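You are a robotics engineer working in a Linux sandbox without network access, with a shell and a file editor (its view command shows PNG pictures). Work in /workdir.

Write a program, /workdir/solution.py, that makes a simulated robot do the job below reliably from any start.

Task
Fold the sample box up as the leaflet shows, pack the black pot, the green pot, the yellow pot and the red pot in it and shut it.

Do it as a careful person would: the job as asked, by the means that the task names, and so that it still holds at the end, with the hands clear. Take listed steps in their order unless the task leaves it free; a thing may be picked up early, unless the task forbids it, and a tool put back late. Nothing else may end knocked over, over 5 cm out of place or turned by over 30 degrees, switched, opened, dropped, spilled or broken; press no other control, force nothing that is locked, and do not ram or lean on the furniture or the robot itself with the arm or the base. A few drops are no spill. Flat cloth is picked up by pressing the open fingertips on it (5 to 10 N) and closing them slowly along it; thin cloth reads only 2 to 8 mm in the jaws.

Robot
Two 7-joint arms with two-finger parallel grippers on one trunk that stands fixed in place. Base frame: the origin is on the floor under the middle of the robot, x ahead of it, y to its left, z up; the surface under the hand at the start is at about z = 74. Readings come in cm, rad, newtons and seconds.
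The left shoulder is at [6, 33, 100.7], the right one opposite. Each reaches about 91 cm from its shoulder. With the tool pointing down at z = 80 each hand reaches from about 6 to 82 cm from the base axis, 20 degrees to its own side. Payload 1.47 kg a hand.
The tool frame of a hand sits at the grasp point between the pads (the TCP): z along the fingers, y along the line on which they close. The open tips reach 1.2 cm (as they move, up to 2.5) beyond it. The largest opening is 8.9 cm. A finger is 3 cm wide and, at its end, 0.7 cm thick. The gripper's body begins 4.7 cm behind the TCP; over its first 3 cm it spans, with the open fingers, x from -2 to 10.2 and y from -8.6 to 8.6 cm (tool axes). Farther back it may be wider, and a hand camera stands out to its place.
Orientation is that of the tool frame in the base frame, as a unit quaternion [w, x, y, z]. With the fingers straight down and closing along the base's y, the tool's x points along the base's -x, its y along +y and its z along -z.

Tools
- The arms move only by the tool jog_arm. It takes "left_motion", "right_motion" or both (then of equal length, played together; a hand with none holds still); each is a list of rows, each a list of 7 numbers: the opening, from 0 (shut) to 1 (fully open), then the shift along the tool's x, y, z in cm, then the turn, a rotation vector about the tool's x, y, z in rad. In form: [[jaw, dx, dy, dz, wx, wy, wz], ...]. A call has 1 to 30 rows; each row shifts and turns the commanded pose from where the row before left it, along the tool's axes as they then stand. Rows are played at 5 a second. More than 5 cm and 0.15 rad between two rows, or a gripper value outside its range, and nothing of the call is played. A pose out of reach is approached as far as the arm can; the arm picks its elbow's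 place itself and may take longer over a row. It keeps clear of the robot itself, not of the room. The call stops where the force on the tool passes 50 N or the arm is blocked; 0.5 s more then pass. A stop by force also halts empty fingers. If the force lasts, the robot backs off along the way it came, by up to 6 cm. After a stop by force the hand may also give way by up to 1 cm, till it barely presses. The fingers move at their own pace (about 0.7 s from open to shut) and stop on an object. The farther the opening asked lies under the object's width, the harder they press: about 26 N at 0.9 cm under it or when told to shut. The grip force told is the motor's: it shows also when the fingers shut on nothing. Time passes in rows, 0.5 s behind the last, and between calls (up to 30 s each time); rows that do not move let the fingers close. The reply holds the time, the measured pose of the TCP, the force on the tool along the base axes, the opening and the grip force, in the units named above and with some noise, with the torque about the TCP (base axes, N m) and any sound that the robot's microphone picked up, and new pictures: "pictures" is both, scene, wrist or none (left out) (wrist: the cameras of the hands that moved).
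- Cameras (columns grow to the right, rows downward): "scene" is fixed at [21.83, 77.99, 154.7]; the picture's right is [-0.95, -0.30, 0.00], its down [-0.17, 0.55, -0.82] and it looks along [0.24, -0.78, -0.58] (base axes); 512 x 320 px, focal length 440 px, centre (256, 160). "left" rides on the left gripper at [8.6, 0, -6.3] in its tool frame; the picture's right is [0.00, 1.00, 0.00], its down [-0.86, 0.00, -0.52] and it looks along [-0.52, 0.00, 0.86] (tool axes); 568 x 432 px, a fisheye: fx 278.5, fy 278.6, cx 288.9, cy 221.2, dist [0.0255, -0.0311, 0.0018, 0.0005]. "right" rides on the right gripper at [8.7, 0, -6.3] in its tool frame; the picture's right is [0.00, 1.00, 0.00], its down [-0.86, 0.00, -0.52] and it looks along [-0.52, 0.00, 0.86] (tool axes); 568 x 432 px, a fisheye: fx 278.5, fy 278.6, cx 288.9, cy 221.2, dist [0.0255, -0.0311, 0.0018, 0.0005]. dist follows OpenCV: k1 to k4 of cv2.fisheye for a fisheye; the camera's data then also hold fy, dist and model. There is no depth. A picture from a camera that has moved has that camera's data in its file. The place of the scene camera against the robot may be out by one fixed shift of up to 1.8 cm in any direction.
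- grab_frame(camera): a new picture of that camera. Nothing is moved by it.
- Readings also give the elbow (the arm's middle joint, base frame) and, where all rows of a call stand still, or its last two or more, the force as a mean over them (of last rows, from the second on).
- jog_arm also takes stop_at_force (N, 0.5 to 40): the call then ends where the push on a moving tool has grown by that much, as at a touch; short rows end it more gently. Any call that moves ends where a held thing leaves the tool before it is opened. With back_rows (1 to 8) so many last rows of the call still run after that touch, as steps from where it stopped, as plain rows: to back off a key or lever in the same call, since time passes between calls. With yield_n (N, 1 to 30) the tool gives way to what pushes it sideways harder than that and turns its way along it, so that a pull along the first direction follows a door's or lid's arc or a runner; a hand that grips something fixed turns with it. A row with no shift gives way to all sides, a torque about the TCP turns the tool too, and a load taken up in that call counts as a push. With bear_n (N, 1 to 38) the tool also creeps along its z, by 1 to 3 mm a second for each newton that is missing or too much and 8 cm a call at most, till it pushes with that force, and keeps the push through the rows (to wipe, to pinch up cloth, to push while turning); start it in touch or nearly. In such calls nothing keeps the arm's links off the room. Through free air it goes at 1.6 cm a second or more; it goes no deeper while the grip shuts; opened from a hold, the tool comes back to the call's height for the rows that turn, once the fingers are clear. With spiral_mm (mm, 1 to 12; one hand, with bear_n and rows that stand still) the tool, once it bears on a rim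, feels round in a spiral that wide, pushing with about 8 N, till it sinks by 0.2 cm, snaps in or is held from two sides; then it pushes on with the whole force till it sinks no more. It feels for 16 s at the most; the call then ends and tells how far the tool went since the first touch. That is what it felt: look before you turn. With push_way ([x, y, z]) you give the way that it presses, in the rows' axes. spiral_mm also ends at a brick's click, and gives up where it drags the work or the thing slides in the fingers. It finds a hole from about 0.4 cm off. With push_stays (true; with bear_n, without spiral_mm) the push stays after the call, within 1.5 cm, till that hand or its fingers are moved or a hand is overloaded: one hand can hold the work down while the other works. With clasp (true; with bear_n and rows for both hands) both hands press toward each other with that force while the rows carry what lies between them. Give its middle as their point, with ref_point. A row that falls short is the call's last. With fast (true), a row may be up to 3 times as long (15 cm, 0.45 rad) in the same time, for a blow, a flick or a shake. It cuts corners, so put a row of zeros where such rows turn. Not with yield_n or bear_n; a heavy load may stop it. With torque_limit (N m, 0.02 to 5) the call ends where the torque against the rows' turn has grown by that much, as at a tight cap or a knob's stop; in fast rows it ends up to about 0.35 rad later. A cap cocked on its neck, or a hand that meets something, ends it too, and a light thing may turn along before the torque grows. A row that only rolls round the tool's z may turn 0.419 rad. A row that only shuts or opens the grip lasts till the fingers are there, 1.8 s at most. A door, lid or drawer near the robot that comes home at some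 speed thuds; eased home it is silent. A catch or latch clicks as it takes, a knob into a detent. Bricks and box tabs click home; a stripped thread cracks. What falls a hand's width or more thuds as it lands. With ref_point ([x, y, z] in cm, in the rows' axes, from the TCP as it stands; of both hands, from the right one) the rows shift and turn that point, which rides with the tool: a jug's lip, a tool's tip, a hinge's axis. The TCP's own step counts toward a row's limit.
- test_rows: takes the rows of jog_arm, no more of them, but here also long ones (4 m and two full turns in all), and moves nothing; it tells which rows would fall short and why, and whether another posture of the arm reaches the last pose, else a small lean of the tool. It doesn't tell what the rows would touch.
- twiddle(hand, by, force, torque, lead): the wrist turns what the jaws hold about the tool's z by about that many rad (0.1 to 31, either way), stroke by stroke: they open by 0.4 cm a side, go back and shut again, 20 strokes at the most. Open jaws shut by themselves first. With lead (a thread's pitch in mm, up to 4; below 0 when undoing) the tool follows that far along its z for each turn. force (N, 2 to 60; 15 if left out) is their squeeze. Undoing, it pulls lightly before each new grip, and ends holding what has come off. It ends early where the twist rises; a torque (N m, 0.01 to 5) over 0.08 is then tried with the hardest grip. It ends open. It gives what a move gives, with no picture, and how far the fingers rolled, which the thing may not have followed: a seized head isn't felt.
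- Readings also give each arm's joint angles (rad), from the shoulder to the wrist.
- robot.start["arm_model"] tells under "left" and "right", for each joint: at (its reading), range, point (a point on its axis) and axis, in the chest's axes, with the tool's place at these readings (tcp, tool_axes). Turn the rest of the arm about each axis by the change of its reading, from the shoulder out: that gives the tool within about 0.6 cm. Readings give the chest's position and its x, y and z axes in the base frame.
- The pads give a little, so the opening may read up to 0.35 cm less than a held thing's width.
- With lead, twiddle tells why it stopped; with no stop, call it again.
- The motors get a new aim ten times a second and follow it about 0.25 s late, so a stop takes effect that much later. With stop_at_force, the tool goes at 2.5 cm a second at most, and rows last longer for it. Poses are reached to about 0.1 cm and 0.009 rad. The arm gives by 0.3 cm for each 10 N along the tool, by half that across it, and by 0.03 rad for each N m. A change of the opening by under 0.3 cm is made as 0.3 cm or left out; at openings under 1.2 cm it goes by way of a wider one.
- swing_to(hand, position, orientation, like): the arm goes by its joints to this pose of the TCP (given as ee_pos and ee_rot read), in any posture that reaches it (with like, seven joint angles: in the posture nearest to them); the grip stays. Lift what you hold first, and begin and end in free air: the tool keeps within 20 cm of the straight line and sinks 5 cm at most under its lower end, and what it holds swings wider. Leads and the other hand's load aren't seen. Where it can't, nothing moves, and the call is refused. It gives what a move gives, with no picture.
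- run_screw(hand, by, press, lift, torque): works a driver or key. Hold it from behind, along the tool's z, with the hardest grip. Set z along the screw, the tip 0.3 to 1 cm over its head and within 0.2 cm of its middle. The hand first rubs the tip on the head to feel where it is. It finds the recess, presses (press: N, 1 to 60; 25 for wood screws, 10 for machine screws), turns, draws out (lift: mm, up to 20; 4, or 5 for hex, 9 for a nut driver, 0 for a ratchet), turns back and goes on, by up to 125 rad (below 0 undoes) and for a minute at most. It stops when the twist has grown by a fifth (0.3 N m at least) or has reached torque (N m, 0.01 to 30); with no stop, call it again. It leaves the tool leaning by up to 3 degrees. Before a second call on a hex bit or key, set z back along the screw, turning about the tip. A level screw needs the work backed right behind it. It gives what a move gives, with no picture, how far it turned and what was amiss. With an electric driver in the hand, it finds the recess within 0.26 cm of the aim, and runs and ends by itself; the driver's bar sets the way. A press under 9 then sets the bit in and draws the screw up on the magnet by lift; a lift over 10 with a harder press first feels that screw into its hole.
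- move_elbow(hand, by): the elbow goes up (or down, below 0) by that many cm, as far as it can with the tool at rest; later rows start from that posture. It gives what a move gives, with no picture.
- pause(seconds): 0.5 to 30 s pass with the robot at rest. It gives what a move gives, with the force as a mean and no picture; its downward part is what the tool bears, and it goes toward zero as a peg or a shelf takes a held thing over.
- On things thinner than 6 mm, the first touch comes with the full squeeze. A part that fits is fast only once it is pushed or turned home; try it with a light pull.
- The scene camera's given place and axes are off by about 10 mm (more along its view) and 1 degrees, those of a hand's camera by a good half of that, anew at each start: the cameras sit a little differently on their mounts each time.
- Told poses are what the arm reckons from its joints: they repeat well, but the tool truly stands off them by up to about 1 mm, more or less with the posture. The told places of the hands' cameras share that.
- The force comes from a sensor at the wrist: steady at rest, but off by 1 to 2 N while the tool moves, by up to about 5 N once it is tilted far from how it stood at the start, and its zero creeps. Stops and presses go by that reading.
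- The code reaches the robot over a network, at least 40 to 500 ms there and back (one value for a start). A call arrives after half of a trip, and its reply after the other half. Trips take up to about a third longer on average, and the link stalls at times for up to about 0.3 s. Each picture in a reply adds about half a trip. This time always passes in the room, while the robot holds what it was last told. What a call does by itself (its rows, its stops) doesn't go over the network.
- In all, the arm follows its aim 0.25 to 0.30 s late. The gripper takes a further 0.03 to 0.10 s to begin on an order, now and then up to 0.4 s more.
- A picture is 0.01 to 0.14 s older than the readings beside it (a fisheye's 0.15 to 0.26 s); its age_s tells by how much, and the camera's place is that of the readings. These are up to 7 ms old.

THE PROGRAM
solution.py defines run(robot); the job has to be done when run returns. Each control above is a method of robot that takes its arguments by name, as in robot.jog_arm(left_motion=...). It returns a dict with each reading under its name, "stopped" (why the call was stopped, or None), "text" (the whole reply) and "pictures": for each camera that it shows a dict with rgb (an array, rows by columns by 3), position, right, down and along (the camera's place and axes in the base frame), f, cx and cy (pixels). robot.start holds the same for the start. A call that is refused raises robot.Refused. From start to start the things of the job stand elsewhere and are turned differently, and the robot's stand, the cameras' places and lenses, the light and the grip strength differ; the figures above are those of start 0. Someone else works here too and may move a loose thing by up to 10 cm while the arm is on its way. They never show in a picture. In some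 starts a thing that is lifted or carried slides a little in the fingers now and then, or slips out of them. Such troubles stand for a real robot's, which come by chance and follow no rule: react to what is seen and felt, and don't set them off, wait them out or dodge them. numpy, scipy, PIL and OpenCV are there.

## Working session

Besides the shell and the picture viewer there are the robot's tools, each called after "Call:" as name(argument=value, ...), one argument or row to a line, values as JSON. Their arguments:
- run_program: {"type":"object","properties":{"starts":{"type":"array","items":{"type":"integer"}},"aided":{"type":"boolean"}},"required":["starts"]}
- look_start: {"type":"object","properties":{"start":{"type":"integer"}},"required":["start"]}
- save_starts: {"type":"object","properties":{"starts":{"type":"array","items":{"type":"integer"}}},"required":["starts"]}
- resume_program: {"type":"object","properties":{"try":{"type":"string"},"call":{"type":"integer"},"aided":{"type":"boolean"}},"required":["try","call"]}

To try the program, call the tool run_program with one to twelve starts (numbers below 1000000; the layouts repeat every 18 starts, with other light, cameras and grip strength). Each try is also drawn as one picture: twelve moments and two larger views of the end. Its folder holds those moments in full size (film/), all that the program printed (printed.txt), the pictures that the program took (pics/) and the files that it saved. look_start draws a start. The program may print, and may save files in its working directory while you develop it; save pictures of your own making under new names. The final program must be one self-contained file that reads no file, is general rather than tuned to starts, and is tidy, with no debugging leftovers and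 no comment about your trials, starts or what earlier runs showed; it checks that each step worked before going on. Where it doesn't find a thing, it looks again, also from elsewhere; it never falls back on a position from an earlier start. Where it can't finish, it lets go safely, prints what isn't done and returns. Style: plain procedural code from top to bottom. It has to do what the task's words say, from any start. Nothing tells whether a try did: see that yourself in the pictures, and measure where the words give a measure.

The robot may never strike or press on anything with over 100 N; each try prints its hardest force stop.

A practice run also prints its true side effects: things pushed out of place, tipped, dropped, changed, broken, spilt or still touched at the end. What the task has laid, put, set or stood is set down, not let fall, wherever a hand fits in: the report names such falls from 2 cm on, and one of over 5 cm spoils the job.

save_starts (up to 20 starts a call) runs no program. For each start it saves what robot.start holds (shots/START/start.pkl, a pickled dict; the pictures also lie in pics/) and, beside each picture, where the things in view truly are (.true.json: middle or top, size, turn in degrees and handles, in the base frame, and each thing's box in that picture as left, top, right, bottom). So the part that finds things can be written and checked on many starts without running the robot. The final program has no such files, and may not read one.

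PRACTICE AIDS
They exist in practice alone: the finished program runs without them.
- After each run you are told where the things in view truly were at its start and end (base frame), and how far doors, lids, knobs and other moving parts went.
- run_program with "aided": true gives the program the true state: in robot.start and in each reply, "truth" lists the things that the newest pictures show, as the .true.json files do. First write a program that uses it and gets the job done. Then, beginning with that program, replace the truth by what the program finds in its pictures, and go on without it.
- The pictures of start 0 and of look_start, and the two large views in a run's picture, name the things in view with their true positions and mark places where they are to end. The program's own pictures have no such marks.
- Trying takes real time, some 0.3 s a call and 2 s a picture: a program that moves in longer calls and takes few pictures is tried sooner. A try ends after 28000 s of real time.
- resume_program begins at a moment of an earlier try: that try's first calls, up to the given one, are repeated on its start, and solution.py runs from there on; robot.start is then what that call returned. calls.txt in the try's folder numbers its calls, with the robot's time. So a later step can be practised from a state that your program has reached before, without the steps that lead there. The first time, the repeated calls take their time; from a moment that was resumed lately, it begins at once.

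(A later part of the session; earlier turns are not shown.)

```bash
cd /workdir; cat src/e_pots.py; cat src/f_run.py; cat dev_tail.py; cat build.sh; cat pr.sh
```

```text
# ------------------------------------------------- the pots and the work place

def outlines(names=PANELS):
    return [np.array(PANELS[name][3], np.float32) for name in names]


def gap(point, polygons):
    """The distance of a point in the box frame from the nearest of the polygons (below 0 inside)."""
    return min(-cv2.pointPolygonTest(polygon, (float(point[0]), float(point[1])), True) for polygon in polygons)


def pot_stance(bearing, lean):
    return turn(bearing * Z) @ stance(0, lean)


def at_pot(spot, height, axes, opening):
    """The aim that has the pads round the cap of a pot that stands, or hangs so high, over a spot."""
    return pose([spot[0], spot[1], height + 1.85], axes, opening, offset=(0, 0, -1.15))


def choose_grip(colour, hand):
    """The bearing and lean for a pot: fingers clear of its neighbours, camera clear of what stands behind."""
    pot = now["pots"][colour]
    others = [to_box(other) for name, other in now["pots"].items() if name != colour]
    walls = outlines(["floor", "lid"])
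    lean = np.interp(pot[0] - now["edge"], [32, 37], [0, -25])
    outward = to_box(pot) - to_box(np.array([6, 33 if hand == "left" else -33, 0]))
    best = None
    for bearing in range(-90, 91, 15):
        fingers = [to_box(pot) + turn(bearing * Z) @ [x, y, 0] for x in (-1.5, 0, 1.5) for y in (-4.3, -3, 3, 4.3)]
        room = min([np.linalg.norm(finger - other) - 2 for finger in fingers for other in others]
                   + [gap(finger, walls) for finger in fingers] + [0.7])
        cost = abs(bearing - np.degrees(np.arctan2(outward[1], outward[0])) / 2) - 200 * room
        best = min(best or (cost, bearing), (cost, bearing))
    return best[1], lean


def pick_pot(colour):
    """Look at a pot from close above and grip it; give the hand and how it stands."""
    hand = "left" if now["pots"][colour][1] > 0 else "right"
    end = LID if hand == arm(LID) else FRONT
    travel({arm(-end): [pose([-2, -24 * end + 4, 24], stance(0, -10))]})
    for _ in range(3):
        bearing, lean = choose_grip(colour, hand)
        spot, axes = to_box(now["pots"][colour]), pot_stance(bearing, lean)
        high = max(9.0, tip(hand)[2] - 0.7)
        travel({hand: [at_pot(spot, high, axes, 6.0), at_pot(spot, 9, axes, 6.0)]})
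        seen = find_pots(snap(hand))
        need(colour in seen, f"the {colour} pot was not where it had been")
        now["pots"].update(seen)
        if np.linalg.norm(to_box(seen[colour]) - spot) < 0.8:
            break
    spot = to_box(now["pots"][colour])
    move({hand: [at_pot(spot, 3, axes, 6.0)]}, step=2, dwell=1)
    move({hand: [at_pot(spot, 0, axes, 6.0)]}, step=0.5, dwell=1, stop_at_force=6)
    move({hand: [shifted(hand, opening=2.9)]}, dwell=3)
    need(3.4 < reading(hand, "grip_width") < 4.4, f"the {colour} pot was not caught")
    now["holding"] = hand
    return hand, spot, bearing, lean


def carry(hand, path):
    move({hand: path}, step=2.5, dwell=1)
    need(reading(hand, "grip_width") > 3.4, "the pot slipped out of the fingers")


def set_down(hand):
    """Lower the held pot until it stands, and let it go."""
    drop = tip(hand)[2] + 0.2
    play({hand: [shifted(hand, -max(0.0, drop - 2.4) * Z)]}, step=0.5, stop_at_force=4) or play(
        {hand: [shifted(hand, -min(drop, 2.4) * Z)]}, step=0.15, stop_at_force=2.5)
    move({hand: [shifted(hand, opening=4.9)]}, dwell=3)
    now["holding"] = None
    move({hand: [shifted(hand, 8 * Z)]}, step=2)


def packed(pot):
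    x, y, _ = to_box(pot)
    return abs(x) < 6.2 and abs(y) < 6.2


def pack_pot(colour):
    """Carry a pot low over the table, clear of the lid, and over the far side into a free corner."""
    inside = [to_box(pot) for pot in now["pots"].values() if packed(pot)]
    slot = max(SLOTS, key=lambda slot: min([np.linalg.norm(slot - pot) for pot in inside] + [5]))
    hand, spot, bearing, lean = pick_pot(colour)
    taken, axes = pot_stance(bearing, lean), pot_stance(0, lean)
    lane = max(spot[0], 17)
    carry(hand, [at_pot(spot, 3.2, taken, 2.9), at_pot([lane, spot[1]], 3.2, taken, 2.9),
                 at_pot([lane, slot[1]], 3.2, axes, 2.9), at_pot([14, slot[1]], 6.2, axes, 2.9)])
    carry(hand, [at_pot(slot, 6.2, axes, 2.9), at_pot(slot, 5.5, axes, 2.9)])
    set_down(hand)


def pack_pots():
    for _ in range(3 * len(COLOURS)):
        look_for_pots()
        left = [colour for colour in COLOURS if not packed(now["pots"][colour])]
        if not left:
            return
        attempt(pack_pot, left[0])
    need(False, "not all pots are in the box")


def room_needed(goal):
    """The places that the blank passes on its way to a goal, each with the outlines that must stay free."""
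    return [(place, outlines()) for place in np.linspace(now["place"], goal, 6)[1:]] + [(goal, FINGER_LANES)]


def in_the_way(goal):
    return [colour for colour, pot in now["pots"].items()
            if min(gap(to_box(pot, place), shapes) for place, shapes in room_needed(goal)) < 2.5]


def put_aside(colour, goal):
    """Stand a pot on the nearest bare spot where it is in nobody's way."""
    bare = cv2.erode(now["bare table"], disc(3.0))
    spots = np.array([(now["edge"] + x, y, now["table"]) for x in range(8, 38) for y in range(-42, 43)])
    spots = spots[value_at(bare, spots) > 0]
    for spot in spots[np.argsort(np.linalg.norm(spots - now["pots"][colour], axis=1))]:
        if (all(np.linalg.norm(spot - pot) > 7.5 for name, pot in now["pots"].items() if name != colour)
                and min(gap(to_box(spot, place), shapes) for place, shapes in room_needed(goal)) > 4):
            hand, start, bearing, lean = pick_pot(colour)
            carry(hand, [at_pot(point, 3.2, pot_stance(bearing, lean), 2.9) for point in (start, to_box(spot))])
            return set_down(hand)
    need(False, f"there is no room for the {colour} pot")


def slide_box(goal):
    """Slide the blank over the table under the fingertips of both hands."""
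    points = {arm(LID): (np.array([3, 18, CARD]), stance(0, 0, 10)), arm(FRONT): (np.array([0, -3, CARD]), stance(0, 0, -10))}
    come_down({hand: touching(point + 1.2 * Z, axes) for hand, (point, axes) in points.items()})
    for hand, (point, axes) in points.items():
        press(hand, point, axes, 14)
    paths = {}
    for hand in points:
        position, axes, _ = now["aim"][hand]
        paths[hand] = [(to_base(to_box(position), place), turn((place[2] - now["place"][2]) * Z) @ axes, 0.0)
                       for place in np.linspace(now["place"], goal, 9)[1:]]
    move(paths, step=0.8, dwell=2)
    now["place"] = np.array(goal)


def make_room():
    """Bring the blank to where both hands reach all of it, with no pot in the way of the work."""
    for _ in range(8):
        look_for_pots()
        x, y, yaw = now["place"]
        if 11 < x - now["edge"] < 17 and -15 < y * now["mirror"] < 0 and abs(yaw) < 6 and not in_the_way(now["place"]):
            return
        goals = [(now["edge"] + x, y * now["mirror"], 0.0) for x in (13, 12, 14.5, 16) for y in (-8, -6, -10, -4, -12, -2)]
        goal = min(goals, key=lambda goal: len(in_the_way(goal)))
        blocking = in_the_way(goal)
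        if blocking:
            attempt(put_aside, blocking[0], goal)
        else:
            attempt(slide_box, goal)
    need(False, "the blank could not be brought within reach")


# -------------------------------------------------------------------- the job

def let_go():
    """Take the load off both hands and free them of what they hold."""
    for hand in HANDS:
        take_stock(hand)
    if now["holding"] and reading(now["holding"], "grip_width") > 3.4:
        set_down(now["holding"])
    now["holding"] = None
    for hand in HANDS:
        if reading(hand, "grip_width") > now["aim"][hand][2] + 0.1:
            play({hand: [shifted(hand, opening=reading(hand, "grip_width") + 2)]}, dwell=3)


def attempt(step, *arguments):
    """Try a step once; tell whether it ran to its end."""
    try:
        step(*arguments)
        return True
    except (RuntimeError, now["robot"].Refused) as trouble:
        print(f"{step.__name__}: {trouble}")
        let_go()
        return False


def work(goals, step, *arguments):
    """Repeat a step until the pictures show the folds named in goals at these angles at least."""
    for _ in range(4):
        ended = attempt(step, *arguments)
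        look(list(goals))
        if ended and all(now["angles"][name] >= angle for name, angle in goals.items()):
            return
    need(False, f"could not fold the {', '.join(goals)}")


def run(robot):
    now.update(robot=robot, reply=robot.start, clicks=0, holding=None, table=74.0, mirror=1,
               place=np.array([45.0, 0.0, 0.0]), angles=dict.fromkeys(PANELS, 0.0),
               mounts={hand: np.zeros(6) for hand in HANDS})
    now["arm model"] = robot.start["arm_model"]
    now["aim"] = {hand: (*tool_pose(hand), 0.0) for hand in HANDS}
    try:
        survey()
        make_room()
        look()
        for side, name in SIDES.items():
            work({f"{name} side": 85}, fold_side, side)
        for end in (LID, FRONT):
            work({f"{name} {ENDS[end]} ear": 75 for name in SIDES.values()}, fold_ears, end)
        work({"front wall": 85}, fold_front)
        for side, name in SIDES.items():
            work({f"{name} wing": 89}, fold_wing, side)
        work({"flap": 52}, fold_flap)
        work({"back wall": 20}, raise_lid)
        pack_pots()
        look(["back wall", "lid"])
        work({"back wall": 85, "lid": 85}, shut_lid)
    except (RuntimeError, robot.Refused) as trouble:
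        print(f"Not done: {trouble}")
# ======================= development wrapper (not part of the final program)
import sys as _sys, pickle as _pk, copy as _cp, time as _tm, traceback as _tb
_LOG=[]; _OUT=[]; _real_print=print
_AB={'right side':'sR','left side':'sL','right front ear':'eRF','left front ear':'eLF','right back ear':'eRB','left back ear':'eLB','front wall':'fw','wall top':'wt','inner wall':'iw','back wall':'bw','lid':'lid','lid flap':'flap','right lid wing':'wR','left lid wing':'wL'}
def _note(*a): _OUT.append(' '.join(str(x) for x in a))
def print(*a): _note('PRINT',*a); _real_print(*a)
def _tag():
    f=_sys._getframe(2); names=[]
    while f and f.f_code.co_name not in ('run','_run'):
        if f.f_code.co_name not in ('play','<listcomp>','call','do_job') and not f.f_code.co_name.startswith('_'): names.append(f.f_code.co_name)
        f=f.f_back
    return '.'.join(names[::-1][-3:])
def _truth(r):
    T=r.get('truth') or []; H={t['name'][11:]:t['now'] for t in T if 'now' in t}
    s=' '.join(f'{a}={H[n]:.0f}' for n,a in _AB.items() if n in H and abs(H[n])>.7)
    for t in T:
        if t['name']=='sample box': s+=f" box={t['centre'][:2]},{t['yaw']}"
    return s
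def _snapshot(): return _cp.deepcopy({k:v for k,v in now.items() if k not in ('robot','reply')})
class _Robot:
    def __init__(s,r): s.r=r; s.start=r.start; s.Refused=r.Refused; s.n=0
    def __getattr__(s,name):
        def call(**kw):
            tag=_tag(); s.n+=1
            try: r=getattr(s.r,name)(**kw)
            except s.r.Refused as e: _note(s.n,tag,'REFUSED',e); raise
            _LOG.append(dict(n=s.n,tag=tag,name=name,kw=kw,r=dict(r),now=_snapshot()))
            if name=='grab_frame':
                if r.get('truth'): _note(s.n,tag,'TRUE',_truth(r))
                return r
            old=now['reply']; now['reply']=r; t=f"{s.n} t={r['clock']} {tag}"
            for h in HANDS:
                if h+'_motion' in kw or kw.get('hand')==h:
                    t+=f" | {h[0]} tip={np.round(tip(h),2).tolist()} e={np.round(tool_pose(h)[0]-now['aim'][h][0],1).tolist()} F={np.round(force(h),1).tolist()} w={r[h+'_grip_width']} q={np.round(r[h+'_joint angles'],1).tolist()}"
            if r['stopped']: t+=' STOP '+str(r['stopped'])[:110]
            for l in r['text'].split('\n'):
                if not l.startswith(('left_','right_','chest','clock','stopped in','stops so far')) and 'joints allow' not in l: t+=' ## '+l
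            _note(t); now['reply']=old
            return r
        return call
_fit_box=fit_box
def fit_box(*a,**k):
    t=_tm.time(); q=_fit_box(*a,**k)
    _note('   FIT',np.round(now['place'],2).tolist(),q[0],round(q[1],2),' '.join(f"{''.join(w[0] for w in n.split()) if ' ' in n else n}={v:.0f}" for n,v in now['angles'].items() if abs(v)>1.5),f'{_tm.time()-t:.1f}s', {h:np.round(m,2).tolist() for h,m in now['mounts'].items()} if k.get('calibrate') else '')
    return q
_run=run
def run(robot):
    rb=_Robot(robot)
    try:
        if 'RESUME' in globals():
            L=_pk.load(open(RESUME[0],'rb')); e=[l for l in L if l['n']==RESUME[1]][0]
            now.update(e['now']); now.update(robot=rb,reply=[l for l in L if l['n']<=RESUME[1] and l['name']!='grab_frame'][-1]['r']); rb.n=RESUME[1]
            RESUME[2](rb)
        else: _run(rb)
    finally:
        _pk.dump(_LOG,open('log.pkl','wb')); open('out.txt','w').write('\n'.join(_OUT))
#!/bin/bash
# build.sh [extra file]
cd /workdir; cat src/*.py $1 dev_tail.py > solution.py; python -m pyflakes solution.py 2>/dev/null | head; python -c "import ast;ast.parse(open('solution.py').read())"
#!/bin/bash
# pr.sh run [from] [to]
d=$(ls -d runs/$(printf %03d $1)_* | head -1)
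sed -n "${2:-1},${3:-\$}p" $d/out.txt | sed -E 's/ q=\[[^]]*\]//g; s/, /,/g; s/## stops so far[^#]*//; s/ w=0.0//g; s/ t=[0-9.]*//' | grep -E "${G:-.}" | cut -c1-${W:-230}
```

```bash
cd /workdir; cat lib1.py; cat clear.py; cat off.py; cat t7.py
```

```text
import numpy as np, cv2, pickle, re
from scipy.spatial.transform import Rotation as Rot
S={'log':[],'out':[]}
def print(*a): S['out'].append(' '.join(str(x) for x in a))
HANDS=('left','right')
DOWN=np.array([[-1,0,0],[0,1,0],[0,0,-1.]])
def Rz(a): return Rot.from_euler('z',a,degrees=True).as_matrix()
def Ry(a): return Rot.from_euler('y',a,degrees=True).as_matrix()
def Rx(a): return Rot.from_euler('x',a,degrees=True).as_matrix()
def pose(h):
    r=S['r']; q=r[h+'_ee_rot']
    return np.array(r[h+'_ee_pos'],float), Rot.from_quat([q[1],q[2],q[3],q[0]]).as_matrix()
def begin(robot):
    S['O']=np.zeros(3); S['B']=np.eye(3); S['side']=1; S['robot']=robot; S['model']=robot.start.get('arm_model') or pickle.load(open('/workdir/shots/6/start.pkl','rb'))['arm_model']; S['r']=robot.start; S['n']=0
    S['cmd']={h:(*pose(h),min(1.,robot.start[h+'_grip_width']/8.88)) for h in HANDS}
def sync(h):
    S['cmd'][h]=(*pose(h),S['cmd'][h][2])
def note(r,tag,hs):
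    S['r']=r; S['n']+=1
    s=f"{S['n']} t={r['clock']} {tag}"
    for h in hs:
        p,R=pose(h); c=S['cmd'][h]
        s+=f" | {h[0]} tip={np.round(tip(h),2).tolist()} e={np.round(p-c[0],2).tolist()} {np.degrees(Rot.from_matrix(R.T@c[1]).magnitude()):.1f} F={r[h+'_force']} w={r[h+'_grip_width']} q={np.round(r[h+'_joint angles'],1).tolist()}"
    if r['stopped']: s+=' STOP '+str(r['stopped'])[11:80]
    for l in r['text'].split('\n'):
        if not any(l.startswith(k) for k in ('left_','right_','chest','clock','stopped in')) and 'joints allow' not in l: s+=' ## '+l
    if r.get('truth') and r.get('pictures'): s+=' '+state(r)
    print(s)
    S['log'].append((tag,{k:v for k,v in r.items()},dict(S['cmd'])))
def save():
    pickle.dump(S['log'],open('log.pkl','wb')); open('out.txt','w').write('\n'.join(S['out']))
def move(tag='',step=4.,turn=0.14,**kw):
    """left/right: a list of key poses (p,R,jaw)"""
    keys={h:kw.pop(h) for h in HANDS if h in kw}
    keys={h:(k if isinstance(k,list) else [k]) for h,k in keys.items()}
    rows={h:[] for h in keys}; cur={h:S['cmd'][h] for h in keys}; way={h:[] for h in keys}
    for i in range(max(len(k) for k in keys.values())):
        n=1; goal={}
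        for h,k in keys.items():
            p,R,j=k[min(i,len(k)-1)]; p=np.array(p,float); p0,R0,j0=cur[h]
            w=Rot.from_matrix(R0.T@R).as_rotvec(); goal[h]=(p,R,j,w)
            n=max(n,int(np.ceil(np.linalg.norm(p-p0)/step-1e-6)),int(np.ceil(np.linalg.norm(w)/turn-1e-6)))
        for h in keys:
            p,R,j,w=goal[h]; p0,Rc,j0=cur[h]
            for m in range(n):
                rows[h].append([float(x) for x in [j,*(Rc.T@(p-p0)/n),*(w/n)]]); Rc=Rc@Rot.from_rotvec(w/n).as_matrix()
                way[h].append((p0+(p-p0)*(m+1)/n,Rc,j))
            cur[h]=(p,R,j)
    S['last']=list(keys)[-1]; N=len(next(iter(rows.values()))); pics=kw.pop('pictures',None)
    for a in range(0,N,30):
        extra={'pictures':pics} if pics and a+30>=N else {}
        r=S['robot'].jog_arm(**{h+'_motion':rows[h][a:a+30] for h in rows},**kw,**extra)
        S['r']=r; m=re.search(r'in row (\d+)',r['stopped'] or '')
        for h in rows:
            before=S['cmd'][h]; S['cmd'][h]=way[h][min(a+29,N-1)]
            if m and 'as far along' in r['stopped']:
                k=a+int(m.group(1))-1; A=way[h][k-1] if k>a else before; Bk=way[h][k]; d=Bk[0]-A[0]
                if d@d>1e-8:
                    u=(pose(h)[0]-A[0])@d/(d@d)
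                    S['cmd'][h]=(A[0]+u*d,A[1]@Rot.from_rotvec(u*Rot.from_matrix(A[1].T@Bk[1]).as_rotvec()).as_matrix(),Bk[2])
                else: S['cmd'][h]=Bk
            elif r['stopped'] or 'bear_n' in kw or 'yield_n' in kw: sync(h)
        note(r,tag,list(rows))
        if r['stopped']: break
    return r
def rest(t=0.5,tag='rest'):
    r=S['robot'].pause(seconds=t); note(r,tag,[S.get('last','right')]); return r
def grab(c):
    r=S['robot'].grab_frame(camera=c); S['log'].append(('grab',dict(r),dict(S['cmd']))); return r
def hinges(r):
    return {t['name'][11:]:t['now'] for t in r.get('truth',[]) if 'now' in t} 

AB={'right side':'sR','left side':'sL','right front ear':'eRF','left front ear':'eLF','right back ear':'eRB','left back ear':'eLB','front wall':'fw','wall top':'wt','inner wall':'iw','back wall':'bw','lid':'lid','lid flap':'flap','right lid wing':'wR','left lid wing':'wL'}
def state(r):
    H=hinges(r); s=' '.join(f'{a}={H[n]:.0f}' for n,a in AB.items() if n in H and abs(H[n])>0.7)
    for t in r['truth']:
        if t['name']=='sample box': s+=f" box={np.round(S['B'].T@(np.array(t['centre'])-S['O']),1).tolist()},{t['yaw']},{t['tilt']}"
    return s
def set_frame(x,y,yaw):
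    side=1 if np.cos(np.radians(yaw))>0 else -1
    S['side']=side; S['O']=np.array([x,y,74.]); S['B']=Rz(yaw)@np.diag([side,1,1])
    S['L'],S['F']=HANDS if side>0 else HANDS[::-1]
def truth_frame(r):
    for t in r['truth']:
        if t['name']=='sample box': set_frame(*t['centre'][:2],t['yaw'])
def reach(j): return 2.52-5.5+np.sqrt(5.5**2-((j*8.89-1.8)/2)**2)
def tip(h):
    p,R=pose(h); return S['B'].T@(p+R[:,2]*reach(min(1,S['r'][h+'_grip_width']/8.89))-S['O'])
def ori(cam,lx=0,ly=0):
    """camera azimuth; the hand leans by lx, ly degrees toward +x, +y"""
    v=np.array([-ly,lx,0.]); return Rot.from_rotvec(v,degrees=True).as_matrix()@Rz(cam+180)@DOWN
def at(p,R,j=0.,off=(0,0,0)):
    """pose that puts the point off (tool axes, from the middle of the tips) at p (box frame)"""
    t=np.array(p,float)-R@(np.array(off,float)+[0,0,reach(j)])
    return (S['O']+S['B']@t,S['B']@R@np.diag([1,S['side'],1]),j)
def swing(h,k,like,tag='swing'):
    q=Rot.from_matrix(k[1]).as_quat()
    r=S['robot'].swing_to(hand=h,position=[float(x) for x in k[0]],orientation=[float(x) for x in (q[3],*q[:3])],like=[float(x) for x in like])
    S['cmd'][h]=(k[0],k[1],S['cmd'][h][2]); note(r,tag,[h]); return r
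def mv(tag,L=None,F=None,**kw):
    if L is not None: kw[S['L']]=L
    if F is not None: kw[S['F']]=F
    return move(tag,**kw)
def look(*cams):
    for c in cams:
        r=grab(S.get(c,c)); print('   look',c,state(r) if r.get('truth') else '')
def sd(a): return np.sin(np.radians(a))
def cd(a): return np.cos(np.radians(a))
def free(tag,L=None,F=None,**kw):
    """move in free air, rest, and take the measured pose as the commanded one"""
    ks={}
    for n,k in (('L',L),('F',F)):
        if k is not None:
            k=k if isinstance(k,list) else [k]; ks[n]=k+[k[-1]]*2
    r=mv(tag,**ks,**kw)
    for n in ks:
        h=S[n]; p,R=pose(h)
        if np.linalg.norm(p-S['cmd'][h][0])>.1 or Rot.from_matrix(R.T@S['cmd'][h][1]).magnitude()>.01: sync(h)
    return r
def truth(r=None):
    for t in (r or S['log'][-1][1])['truth']:
        if t['name']=='sample box': return S['B'].T@(np.array(t['centre'])-S['O'])
HOME=[0.2,0.1,0.4,2.0,0,1.0,0.6]
GIVE=np.array([.4,1.1,1.3,1.1,3,1.7,8])*1e-5
Z=np.array([0,0,1.])
def give(n,F):
    """how far the fingertips yield to a force F on them (box frame)"""
    h=S[n]; m=S['model'][h]; R=np.eye(3); t=np.array(S['r']['chest position'],float); P=[]; A=[]
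    for p,a,q0,q in zip(np.array(m['point']),np.array(m['axis']),m['at'],S['r'][h+'_joint angles']):
        P.append(R@p+t); A.append(R@a); D=Rot.from_rotvec(a*(q-q0)).as_matrix(); t=t+R@(p-D@p); R=R@D
    J=np.cross(A,S['O']+S['B']@tip(h)-np.array(P))@S['B']
    return J.T@(GIVE*(J@np.array(F,float)))+.025*np.array(F,float)
def force(n): return S['B'].T@np.array(S['r'][S[n]+'_force'])
def up(n,dz):
    p,R,j=S['cmd'][S[n]]; return (p+[0,0,dz],R,j)
def support(R,d,j=0.):
    """the corner of the shut pads' ends that leads along d (tool axes)"""
    t=R.T@np.array(d,float)
    return np.array([1.5*np.clip(t[0]*20,-1,1),.45*np.clip(t[1]*20,-1,1),0])
def on(p,R,j=0.):
    return at(p,R,j,support(R,-Z))
def press(n,p,R,j=0.,f=25):
    p=np.array(p,float)
    mv('press',**{n:[on(p+[0,0,.1],R,j)]+[on(p-give(n,Z*f),R,j)]*3},step=.5)
def lift(n,hinge,out,width,R,f=11,upto=60,drop=1.4,last=True):
    hinge=np.array([*hinge,0.]); out=np.array([*out,0.]); off=support(R,-out)
    P=lambda w,z,d=0:at(hinge+out*w+Z*z+d,R,0,off)
    mv('feel',**{n:[P(width-1.5,.5)]+[P(width-1.5,.3,-give(n,6*Z))]*3},step=1)
    z0=tip(S[n])[2]-.2
    mv('lift0',**{n:[P(width-1.5,z0+.7),P(width+.5,z0+.7)]+[P(width+.5,z0)]*3},step=1)
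    z1=2*z0-tip(S[n])[2]; d=-give(n,out*f)-.35*Z
    mv('lift0',**{n:[P(width+.5,z1),P(width+.1,z1),P(width-.2,z1-.05)]+[P(width,z1,d)]*4},step=.5)
    arc=[P(width*cd(a),z0-.3+width*sd(a),-give(n,f*(out*cd(a*.5)+Z*sd(a*.5)))) for a in np.linspace(0,upto,16)[1:]]
    mv('lift1',**{n:arc+arc[-1:]})
    assert force(n)@out>1.5
    mv('lift2',**{n:[P(width*.8,width*sd(upto)-.5),P(width+.4,width*sd(upto)-.5),P(width+.4,.7),P(width+.4,.7)]},step=1.5)
    if last: mv('lift3',**{n:[P(width*cd(a),max(.7,width*sd(a)-drop),-give(n,5*out)) for a in np.linspace(22,80,11)]})
def fold(n,hinge,out,r,angles,Rs,hold=0,f=None):
    hinge=np.array([*hinge,.15]); out=np.array([*out,0.]); ks=[]
    for a,R in zip(angles,Rs):
        u=out*cd(a)+Z*sd(a); nn=out*sd(a)-Z*cd(a)
        ks.append(at(hinge+r*u+.15*nn-give(n,nn*(f(a) if f else 0)),R,0,support(R,-nn)))
    mv('fold',**{n:ks+[ks[-1]]*2})
    if hold: rest(hold)
def side(s,W,H):
    w=1 if W=='L' else -1
    Rw=ori(0); Rh=ori(-30*w,-10*s,-15*w); out=np.array([s,0.]); off=support(Rw,[-s,0,0])
    a=at([s*13.55,0,9],Rw,0,off); b=at([s*13.55,0,1.5],Rw,0,off)
    free('over',**{W:[a,b],H:[on([-3.5*s,0,9],Rh),on([-3.5*s,0,1.5],Rh)]})
    press(H,[-3.5*s,0,0.3],Rh)
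    lift(W,(8.15*s,0),out,5.,Rw)
    A=np.arange(90,151,6); Rs=[ori(w*(s<0)*min(30,a-84),0,w*min(15,(a-84)*.6)) for a in A]
    fold(W,(8.15*s,0),out,3.6,A,Rs,hold=20,f=lambda a:4.5+max(0,a-130)*.3); look('scene')
    fold(W,(8.15*s,0),out,3.6,[130,110,90,75],[Rs[-1]]*4)
    mv('off',**{W:up(W,7),H:up(H,9)}); look('scene')
def ear(n,s,e,amax=166,z=.9,r=3.6):
    hinge=np.array([s*8.15,e*8.32,z]); ks=[]
    for a in [-45,-20,0,*np.linspace(0,amax,17)[1:]]:
        u=np.array([-s*sd(a),e*cd(a),0]); nn=np.array([s*cd(a),e*sd(a),0]); R=ori(0,-s*10*np.clip((a-70)/60,0,1),e*10)
        t=R.T@nn; p=hinge+r*u+nn*(.15+1.5*abs(t[0])+.5*abs(t[1]))
        ks.append((p,R))
    p,R=ks[0]
    free('ear0',**{n:[at(p+6.5*Z,R)]+[at(p+z*Z,R) for z in (5,3.5,1.5,0)]})
    mv('ear',**{n:[at(*k) for k in ks[1:]+[ks[-1]]*12]}); look(n)
    p,R=ks[-10]
    mv('ear2',**{n:[at(*k) for k in (ks[-3],ks[-5],ks[-7],ks[-9],ks[-10],(p+6.5*Z,R))]}); look(n)
def square(n,s,y,R):
    off=support(R,[-s,0,0]); P=lambda x,z:at([s*x,y,z],R,0,off)
    free('sq',**{n:[P(10.5,7.5),P(10.5,5.5),P(10.5,3.5)]})
    mv('sq',**{n:[P(9.5,3.5),P(8.8,3.5),P(8.3,3.5)]+[P(8.0,3.5)]*3+[P(9.5,3.5),P(9.5,7.5)]}); look(n)
def chain(t1,wt,iw,r):
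    """point r along the inner wall's outer face"""
    d=lambda a:np.array([0,-cd(a),sd(a)]); t=t1+wt+iw
    return np.array([0,-8.65,.15])+5.1*d(t1)+.68*d(t1+wt)+r*d(t)+.15*d(t-90)
def resume(robot,x=43.3,y=.1,yaw=0):
    begin(robot); set_frame(x,y,yaw)
    free('resync',L=up('L',4),F=up('F',4))
def front_up():
    R=ori(-90); out=np.array([0,-1.,0]); off=support(R,-out); P=lambda y,z,f=(0,0,0):at(np.array([0,y,z])-give('F',f),R,0,off)
    free('over',F=[up('F',2),P(-17.6,8),P(-17.6,1.5)])
    lift('F',(0,-14.1),(0,-1),5.05,R,last=False)
    ks=[]
    for t in range(20,189,8):
        t1=np.interp(t,[50,90,165],[0,32,90]); wt=np.interp(t,[20,60],[0,12])
        p=chain(t1,wt,t-t1-wt,4.72)-1.5*Z if t<90 else chain(t1,wt,t-t1-wt,3.2)
        ks.append(P(p[1],max(.7,p[2]),(0,-4*sd(t)-2*(t<50),4*max(0,-cd(t)))))
    mv('raise',F=ks+ks[-1:]*2); look('scene')
    mv('back',F=[ks[-4],ks[-7],ks[-10],P(-15,8),P(-15,2.5)],step=2); look('scene')
def front_iron():
    R=ori(-90); out=np.array([0,-1.,0]); off=support(R,-out); P=lambda y,z,f=(0,0,0):at(np.array([0,y,z])-give('F',f),R,0,off)
    mv('push',F=[P(-8.8-5.8*cd(a),5.95*sd(a)-1.6,(0,-4,0)) for a in range(42,91,8)]+[P(-8.8,z,(0,-4,0)) for z in (5,5.7,6.4,6.4,6.4)]); look('scene')
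    for A in ((0,10,20,30,45),(55,65,75,85,90)):
        ks=[P(-8.65+1.2*sd(a),max(5.4,5.25+1.2*cd(a)),np.interp(a,[0,20,90],[8,18,28])*np.array([0,-cd(a*.85),sd(a*.85)])) for a in A]
        mv('iron',F=ks+ks[-1:]*3); look('scene')
    mv('back',F=[P(-7.8,6.5),P(-9.5,8),P(-12,10),P(-12,11)],step=1); look('scene')
def front_pinch(r=3.2):
    ks=[]
    for t in range(120,271,5):
        t1=np.interp(t,[135,200],[50,90]); wt=np.interp(t,[135,200,270],[42,55,90]); p=chain(t1,wt,t-t1-wt,r)
        w=min(5.4,p[1]+8.8+np.clip((235-t)/25,0,1.4)) if t>180 else 5.4
        ks.append(at(p-give('F',4*Z),ori(0,0,-15*np.clip((255-t)/50,0,1)),w/8.89,[0,-w/2-.45*(t<180),0]))
    free('over',F=[(ks[0][0]+3*Z,*ks[0][1:]),ks[0]])
    for part in (ks[1:15],ks[15:23],ks[23:]): mv('roll',F=part+part[-1:]*2); look('scene')
    p,R,j=S['cmd'][S['F']]
    mv('pinch',F=[(p,R,0)]*4); look('scene')
    mv('pinch',F=[(p-Z*z,R,0) for z in (.2,.4,.6,.8,.8,.8)]); look('scene')
    mv('open',F=[(p,R,.4)]*3+[(p+7*Z,R,.4)]); look('scene')
def wing(s,W,H,amax=162,y=23.5):
    w=1 if W=='L' else -1
    Rw=ori(0); Rh=ori(-30*w,-10*s,-15*w); out=np.array([s,0.]); off=support(Rw,[-s,0,0])
    a=at([s*11,y,9],Rw,0,off); b=at([s*10.6,y,1.5],Rw,0,off)
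    apart()
    free('over',**{W:[at([s*11,y+8*w,11],Rw,0,off),a,a,b],H:[on([-3.2*s,y-9*w,11],Rh),on([-3.2*s,y-9*w,11],Rh),on([-3.2*s,y-w,9],Rh),on([-3.2*s,y-w,1.5],Rh)]})
    press(H,[-3.2*s,y-w,0.3],Rh)
    lift(W,(7.72*s,y),out,4.33,Rw,f=12); look('scene')
    A=np.linspace(90,amax,13); Rs=[ori(w*(s<0)*min(30,a-84),0,w*min(15,(a-84)*.6)) for a in A]
    fold(W,(7.72*s,y),out,3.0,A,Rs,hold=3,f=lambda a:5); look(W)
    fold(W,(7.72*s,y),out,3.0,[140,120,100,80],[Rs[-1]]*4)
    mv('off',**{W:up(W,7),H:up(H,9)}); look('scene')

def shift(n,d):
    p,R,j=S['cmd'][S[n]]; return (p+S['B']@np.array(d,float),R,j)
def apart():
    mv('apart',L=shift('L',[0,8,max(0,11-tip(S['L'])[2])]),F=shift('F',[0,-8,max(0,11-tip(S['F'])[2])]))
def flap(amax,r=3.):
    R=ori(90); Rh=ori(0,0,-20); out=np.array([0,1.]); off=support(R,[0,-1,0]); P=lambda y,z:at([0,y,z],R,0,off)
    apart()
    free('over',L=[P(36,11),P(33,9),P(33,1.5)],F=[on([0,15,11],Rh),on([0,20,9],Rh),on([0,20,1.5],Rh)])
    press('F',[0,20,.3],Rh)
    lift('L',(0,30.07),out,4.33,R,f=11); look('scene')
    A=np.linspace(90,amax,13)
    fold('L',(0,30.07),out,r,A,[R]*13,f=lambda a:5); look('L')
    fold('L',(0,30.07),out,r,[a for a in (140,120,100,80,60) if a<amax],[R]*5)
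    mv('off',L=shift('L',[0,2,7]),F=up('F',9)); look('scene')
def lift(n,hinge,out,width,R,f=13,upto=54,drop=1.4,last=True,Ra=None):
    hinge=np.array([*hinge,0.]); out=np.array([*out,0.]); Ra=Ra or (lambda a:R)
    P=lambda w,z,d=0,R=R:at(hinge+out*w+Z*z+d,R,0,support(R,-out))
    mv('feel',**{n:[P(width-1.5,.5)]+[P(width-1.5,.3,-give(n,6*Z))]*3},step=1)
    z0=tip(S[n])[2]-.2
    mv('lift0',**{n:[P(width-1.5,z0+.7),P(width+.6,z0+.7)]+[P(width+.6,z0)]*3},step=1)
    z1=2*z0-tip(S[n])[2]; F0=force(n)
    for w in (width,width-.25,width-.5):
        mv('edge',**{n:[P(w+.2,z1),P(w,z1),P(w,z1,-give(n,out*3))]+[P(w,z1,-give(n,out*6))]*3},step=.5)
        if (force(n)-F0)@out>3: break
    hinge=hinge+out*((tip(S[n])-hinge)@out-1.5-width); print('   edge',hinge.round(2))
    mv('lift0',**{n:[P(width,z1,-give(n,out*f*.6)-.25*Z)]*3},step=.5)
    def arc(A):
        ks=[]
        for a in A:
            u=out*cd(a)+Z*sd(a); t=out*sd(a)-Z*cd(a)
            ks.append(P(width*cd(a),z1-.3+width*sd(a),-give(n,f*u+min(4,a/4)*t)))
        mv('lift1',**{n:ks+ks[-1:]*2}); look(n)
    arc([0,4,8]); arc([12,16,20]); arc([24,28,32]); arc(np.linspace(36,upto,7))
    assert force(n)@out>1.5
    R0=R; R=Ra(upto)
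    mv('lift2',**{n:[P(width*.8,width*sd(upto)-.5),P(width+.4,width*sd(upto)-.5),P(width+.4,width*sd(upto)-.5,0,R),P(width+.4,.7,0,R),P(width+.4,.7,0,R)]},step=1.5)
    if last: mv('lift3',**{n:[P(width*cd(a),max(.7,width*sd(a)-drop),-give(n,5*out),Ra(max(a,upto))) for a in np.linspace(22,80,11)]})
def wing(s,W,H,amax=162,y=23.5,hx=4.2):
    w=1 if W=='L' else -1
    Rw=ori(0); Rh=ori(-30*w,-10*s,-20*w); out=np.array([s,0.]); off=support(Rw,[-s,0,0])
    a=at([s*11,y,9],Rw,0,off); b=at([s*10.6,y,1.5],Rw,0,off)
    apart()
    free('over',**{W:[at([s*11,y+8*w,11],Rw,0,off),a,a,b],H:[on([-hx*s,y-9*w,11],Rh),on([-hx*s,y-9*w,11],Rh),on([-hx*s,y-w,9],Rh),on([-hx*s,y-w,1.5],Rh)]})
    press(H,[-hx*s,y-w,0.3],Rh,f=30)
    Ra=lambda a:ori(w*(s<0)*np.interp(a,[30,80],[0,30]),0,w*np.interp(a,[60,100],[0,15]))
    lift(W,(7.72*s,y),out,4.33,Rw,Ra=Ra); look('scene')
    A=np.linspace(90,amax,13); Rs=[Ra(a) for a in A]
    fold(W,(7.72*s,y),out,3.0,A,Rs,hold=3,f=lambda a:5); look(W)
    fold(W,(7.72*s,y),out,3.0,[140,120,100,80],[Rs[-1]]*4)
    mv('off',**{W:up(W,7),H:up(H,9)}); look('scene')
def lidpt(bw,lid,d,flap=0,r=0):
    """point on the outer face: d along the lid, then r along the flap"""
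    u=lambda a:np.array([0,cd(a),sd(a)])
    return np.array([0,8.66,.15])+5.1*u(bw)+d*u(bw+lid)+r*u(bw+lid+flap)+.15*u(bw+lid+flap-90)
def raise_lid():
    R=ori(90); Rh=ori(0,0,-25); off=support(R,[0,-1,0]); P=lambda p:at(p,R,0,off)
    apart()
    free('over',L=[P([0,36,11]),P([0,34,9]),P([0,34,2])],F=[on([0,-3,11],Rh),on([0,-3,4],Rh),on([0,-3,1.5],Rh)])
    press('F',[0,-3,.3],Rh)
    mv('raise',L=[P([0,32.5,2]),P([0,31,2])]+[P(lidpt(a*.75,a*.25,16.31,80,2)) for a in range(0,41,4)]); look('scene')
    mv('raise',L=[P(lidpt(a*.75,a*.25,16.31,80,2)) for a in range(44,81,4)]); look('scene')
    mv('raise',L=[P(lidpt(a*.75,a*.25,16.31,80,2)) for a in range(84,121,4)]); look('scene')
    mv('raise',L=[P(lidpt(a*.75,a*.25,16.31,70,2)+[0,1,1]) for a in range(110,39,-10)]); look('scene')
def raise_lid():
    R=ori(90); Rh=ori(-90,0,-15); off=support(R,[0,-1,0]); P=lambda y,z:at([0,y,z],R,0,off)
    apart()
    free('over',L=[P(36,11),P(34,9),P(34,2),P(34,.5)],F=[on([0,-3,11],Rh),on([0,-1,4],Rh),on([0,-1,1.5],Rh)])
    press('F',[0,-1,.3],Rh)
    Q=lambda a,r=21.1:P(8.66+r*cd(a),.4+r*sd(a)-np.interp(a,[15,55],[0,2.5]))
    mv('raise',L=[P(32.5,.5),P(31.5,.5),P(30.6,.5),P(30.2,.5)]+[Q(a) for a in range(0,21,2)]); look('scene')
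    mv('raise',L=[Q(a) for a in range(24,61,4)]); look('scene')
    mv('raise',L=[Q(a) for a in range(64,101,4)]); look('scene')
    mv('raise',L=[Q(a,23) for a in range(90,39,-10)]); look('scene')
    mv('off',L=shift('L',[0,4,6]),F=up('F',10)); look('scene')
def raise_lid(top=75):
    Rh=ori(-90,0,-15); u=lambda a:np.array([0,cd(a),sd(a)])
    def K(a,T,j,r=1.8,pull=0): return at(np.array([0,8.66,.15])+(21.41+pull)*u(a)+r*u(T),ori(0,0,90-T),j)
    apart()
    free('over',L=[K(0,68,.4,11),K(0,68,.4,6),K(0,68,.4,4),K(0,68,.4)],F=[on([0,-3,11],Rh),on([0,-1,4],Rh),on([0,-1,1.5],Rh)])
    press('F',[0,-1,.3],Rh)
    mv('pinch',L=[K(0,68,0)]*3); look('L')
    T=lambda a:np.interp(a,[0,45,top],[68,113,122])
    for A in (np.linspace(0,30,11),np.linspace(33,top,15),np.linspace(top,35,10)):
        mv('raise',L=[K(a,T(a),0,pull=.15) for a in A]+[K(A[-1],T(A[-1]),0,pull=.15)]*2); look('scene')
    mv('open',L=[K(35,T(35),.4)]*3+[K(35,T(35),.4,7)],F=up('F',0)); look('scene')
    mv('off',F=up('F',10)); look('scene')
def lid_up():
    R=ori(90); Rh=ori(-90,0,-15); off=support(R,[0,-1,0]); P=lambda y,z:at([0,y,z],R,0,off)
    Q=lambda a,r=21.4:P(8.66+r*cd(a),.15+r*sd(a)-2.5)
    free('over',L=[P(34,20),P(32,6.5)],F=[on([0,-1,4],Rh),on([0,-1,1.5],Rh)])
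    press('F',[0,-1,.3],Rh)
    mv('raise',L=[Q(a) for a in range(24,61,4)]); look('scene')
    mv('raise',L=[Q(a) for a in range(64,97,4)]); look('scene')
    mv('raise',L=[Q(a,21.6) for a in range(90,29,-10)]); look('scene')
    mv('off',L=shift('L',[0,4,6]),F=up('F',12)); look('scene')
def pot(n,xy,goal):
    R=ori(0); p=S['B'].T@(np.array([*xy,74.])-S['O']); g=np.array([*goal,.3]); K=lambda p,z,j:at(p+Z*z,R,.45)[:2]+(j,)
    free('to',**{n:[up(n,max(0,15-tip(S[n])[2])),K(p,15,.8),K(p,3,.8),K(p,.6,.8)]})
    mv('grip',**{n:[K(p,.6,.33)]*4}); mv('lift',**{n:[K(p,3,.33),K(p,9,.33)]+[K(p,9,.33)]*3})
    mv('put',**{n:[K(g,9,.33),K(g,2,.33)]+[K(g,.55,.33)]*3})
    mv('open',**{n:[K(g,.55,.55)]*3+[K(g,4,.55),K(g,15,.55)]})
def lid_at(psi,d,lean):
    R=ori(90,0,lean); u=np.array([0,-cd(psi),sd(psi)]); nn=np.array([0,sd(psi),cd(psi)])
    return at(np.array([0,8.66,5.25])+d*u+.15*nn,R,0,support(R,-nn))
def lid_over():
    R=ori(90); off=support(R,[0,-1,0]); P=lambda y,z:at([0,y,z],R,0,off)
    Q=lambda a,r=21.4:P(8.66+r*cd(a),.15+r*sd(a)-2.5)
    free('over',L=[P(34,20),P(31,8)],F=[up('F',2),at([0,-22,12],ori(-90,0,-15))])
    mv('raise',L=[Q(a) for a in range(28,93,4)]); look('scene')
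    for A in (range(80,54,-5),range(50,39,-5),range(35,24,-5)):
        mv('over',L=[lid_at(a,np.interp(a,[25,80],[10.5,13.8]),np.interp(a,[50,80],[15,0])) for a in [*A,A[-1],A[-1]]]); look('scene','F')
def tuck():
    R=ori(-90,0,-10); off=support(R,[0,1,0]); P=lambda y,z:at([0,y,z],R,0,off)
    free('over',F=[P(-13,9),P(-10.5,7.6)])
    mv('tuck',F=[P(-9.2,7.5),P(-8.6,6.9),P(-8,6.4),P(-7.5,6.1),P(-7.2,6)]+[P(-7.2,6)]*2,step=.5); look('scene','F')
    for A in ((23,21,19,17),(15,14,13)):
        mv('over',L=[lid_at(a,10.5,15) for a in [*A,A[-1],A[-1]]]); look('scene','F')
    mv('away',F=[P(-9,6.5),P(-13,9),P(-22,12)]); look('F')
    mv('over',L=[lid_at(a,11.5,15) for a in (10,7,4,2,0,-1,-2,-2,-2)]); look('F')
    mv('off',L=[up('L',1),up('L',8)],step=1); look('F'); rest(10); look('F','scene')
exec(open('/workdir/off.py').read())
# hand as boxes: (x0,x1,y0,y1,h0,h1), h above the shut tip
def hand_boxes(op=0.):
    o=op/2; lift=finger_reach(0)-finger_reach(op); B={}
    for s in (1,-1):
        B[f'pad{s}']=(-1.5,1.5,*sorted((s*o,s*(o+.45))),lift,1+lift)
        B[f'fing{s}']=(-1.5,1.5,*sorted((s*o,s*(o+1.3))),1+lift,4.3+lift)
        B[f'linkA{s}']=(-1.5,1.5,*sorted((s*o*.7,s*(o*.9+2.4))),4.5+lift,5.4+lift)
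        B[f'linkB{s}']=(-1.5,1.5,*sorted((s*o*.5,s*(o*.85+3.9))),5.4+lift,6.3+lift)
        B[f'linkC{s}']=(-1.5,1.5,*sorted((0,s*(o*.8+5.2))),6.3+lift,8)
    B.update(palm=(-2.7,2.7,-5.3,5.3,7.2,9),body=(-3.8,3.8,-5.3,5.3,9,14),neck=(-4,4,-4,4,14,22),wrist=(-5.5,5.5,-5.5,5.5,22,32),
      cam=(7.7,11.4,-2,2,7.7,11),strut=(6,9.5,-1,1,11,14),strut2=(3.8,7,-1,1,14,17),dark=(-5.7,-3.8,-2.5,2.5,9.5,13.3))
    return B
_C={}
def model(op):
    op=round(op*2)/2
    if op not in _C:
        B=hand_boxes(op); A=np.array(list(B.values())); R=finger_reach(0)
        lo=np.c_[A[:,0],A[:,2],R-A[:,5]]; hi=np.c_[A[:,1],A[:,3],R-A[:,4]]; P=[];N=[]
        for i,(l,h) in enumerate(zip(lo,hi)):
            for ax in range(3):
                n=int(np.ceil((h[ax]-l[ax])/1.2))+1
                for a in (0,1):
                    for b in (0,1):
                        p=np.zeros((n,3)); p[:,ax]=np.linspace(l[ax],h[ax],n); p[:,(ax+1)%3]=(l,h)[a][(ax+1)%3]; p[:,(ax+2)%3]=(l,h)[b][(ax+2)%3]; P.append(p); N+=[i]*n
        P=np.vstack(P); _,k=np.unique(P.round(2),axis=0,return_index=True)
        _C[op]=((lo+hi)/2,(hi-lo)/2,P[k],np.array(N)[k],list(B))
    return _C[op]
def sdf(aim,pts,skip=0):
    c,h,_,_,names=model(aim[2]); q=np.abs(((pts-aim[0])@aim[1])[:,None]-c)-h
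    d=np.linalg.norm(np.maximum(q,0),axis=2)+np.minimum(q.max(2),0)
    if skip: d[:,[i for i,n in enumerate(names) if n.startswith(skip)]]=99
    i,j=np.unravel_index(d.argmin(),d.shape); return d[i,j],i,names[j]
def hh(a,b):
    out=[]
    for x,y,f in ((a,b,0),(b,a,1)):
        _,_,P,N,names=model(y[2]); d,i,n=sdf(x,P@y[1].T+y[0]); out.append((round(d,2),(n,names[N[i]])[::1-2*f]))
    return min(out)
def hbox(a,angles,only=None,skip=('pad',)):
    names=list(PANELS); ch=np.array([i for i in range(len(RIM_POINT)) if only is None or names[RIM_PANEL[i]] in only])
    d,i,n=sdf(a,rim_in_base(now['place'],angles,ch,0),skip); return round(d-.15,2),n,names[RIM_PANEL[ch[i]]]
def trajectories(L):
    """per call: list of {hand: aim} for every row"""
    prev=None
    for l in L:
        if l['name']=='jog_arm' and prev is not None:
            cur=dict(prev); n=len(next(v for k,v in l['kw'].items() if k.endswith('motion'))); seq=[]
            for i in range(n):
                for h in HANDS:
                    if h+'_motion' in l['kw']:
                        r=l['kw'][h+'_motion'][i]; p,R,_=cur[h]; cur[h]=(p+R@r[1:4],R@Rotation.from_rotvec(r[4:]).as_matrix(),r[0]*FULL_OPENING)
                seq.append(dict(cur))
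            yield l,seq
        if l['name']!='grab_frame':
            now['reply']=l['r']; prev={h:(*tool_pose(h),l['r'][h+'_grip_width']) for h in HANDS}
if __name__=='__main__':
    L=load(int(sys.argv[1]),int(sys.argv[2])); lim=float(sys.argv[3]) if len(sys.argv)>3 else 1.
    for l,seq in trajectories(L):
        now.update(l['now']); d=min((*hh(s['left'],s['right']),i) for i,s in enumerate(seq))
        if d[0]<lim: print(l['n'],l['tag'],'HH',d,len(seq))
        up=[n for n,a in now['angles'].items() if a>20]
        if up:
            for h in HANDS:
                if h+'_motion' in l['kw']:
                    d=min((*hbox(s[h],now['angles'],up,('pad','fing')),i) for i,s in enumerate(seq))
                    if d[0]<lim/3: print(l['n'],l['tag'],'BOX',h,d,len(seq))
import glob,pickle,time,sys
for f in sorted(glob.glob('/workdir/src/*.py')): exec(open(f).read())
def load(run,s):
    return pickle.load(open(f'/workdir/runs/{run:03d}_start{s}/log.pkl','rb'))
def grabs(L): return [l for l in L if l['name']=='grab_frame']
def view_of(l): c=l['kw']['camera']; return new_view(c,l['r']['pictures'][c])
def truth_of(L):
    T={}
    for l in L:
        for t in l['r'].get('truth') or []: T[t['name']]=t
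    return T
exec(open('clear.py').read().split("if __name__")[0])
now.update(table=74.,mirror=1,place=np.array([45.,0,0]),angles=dict.fromkeys(PANELS,0.))
def give(h,l): return 0*Z
def test(name,side,end,mid,w,r,beyond,hx,hy,hs,lean,ly,up,py):
    _,dist,out,_=PANELS[name]; crease=dist*out+mid*Y
    H=touching([hx,mid-end*hy,CARD],stance(hs[0]*end,hs[1],-hs[2]*end)); st=stance(0,side*lean,end*ly)
    res=[];rb=[];rp=[];r0=[]
    for a in [0,20,40,54,55,70,80,90,110,130,beyond]:
        if a<=54: P=touching(crease+w*cos(a)*out+w*sin(a)*Z,stance(),-out)
        elif a<=80: P=touching(crease+py*end*Y+w*cos(a)*out+max(0,w*sin(a)-1.4)*Z,stance(0,0,end*ly),-out)
        else: P=on_back(0,crease+py*end*Y,out,r,a,stance(0,side*lean*min(1,(a-80)/40),end*ly))
        A={**dict.fromkeys(PANELS,0.),**up,name:a}
        (r0 if a<=54 else res).append((*hh(H,P),a)); rb.append((*hbox(H,A,[*up,name]),a)); rp.append((*hbox(P,A,[*up,name],('pad','fing')),a))
    print(name,hx,hy,hs,lean,ly,min(r0)[0],min(res),min(rb)[0],min(rp)[0])
body={n:90. for n in PANELS if n.endswith(('side','ear')) or n in('front wall','wall top','inner wall')}
for lean,ly in ((0,15),(10,15),(10,20)):
  for hs in ((0,10,15),(0,10,20),(0,0,20)):
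    test('near side',-1,FRONT,0,5,3.6,147,7,2,hs,lean,ly,{},6)
    test('near wing',-1,LID,23,4.3,3,162,7,2,hs,lean,ly,body,3.5)
  for hs in ((90,0,15),(0,-10,10)):
    test('far side',1,FRONT,0,5,3.6,147,-3,2,hs,lean,ly,{'near side':87},6)
    test('far wing',1,LID,23,4.3,3,162,-3,2,hs,lean,ly,{**body,'near wing':94},3.5)
```

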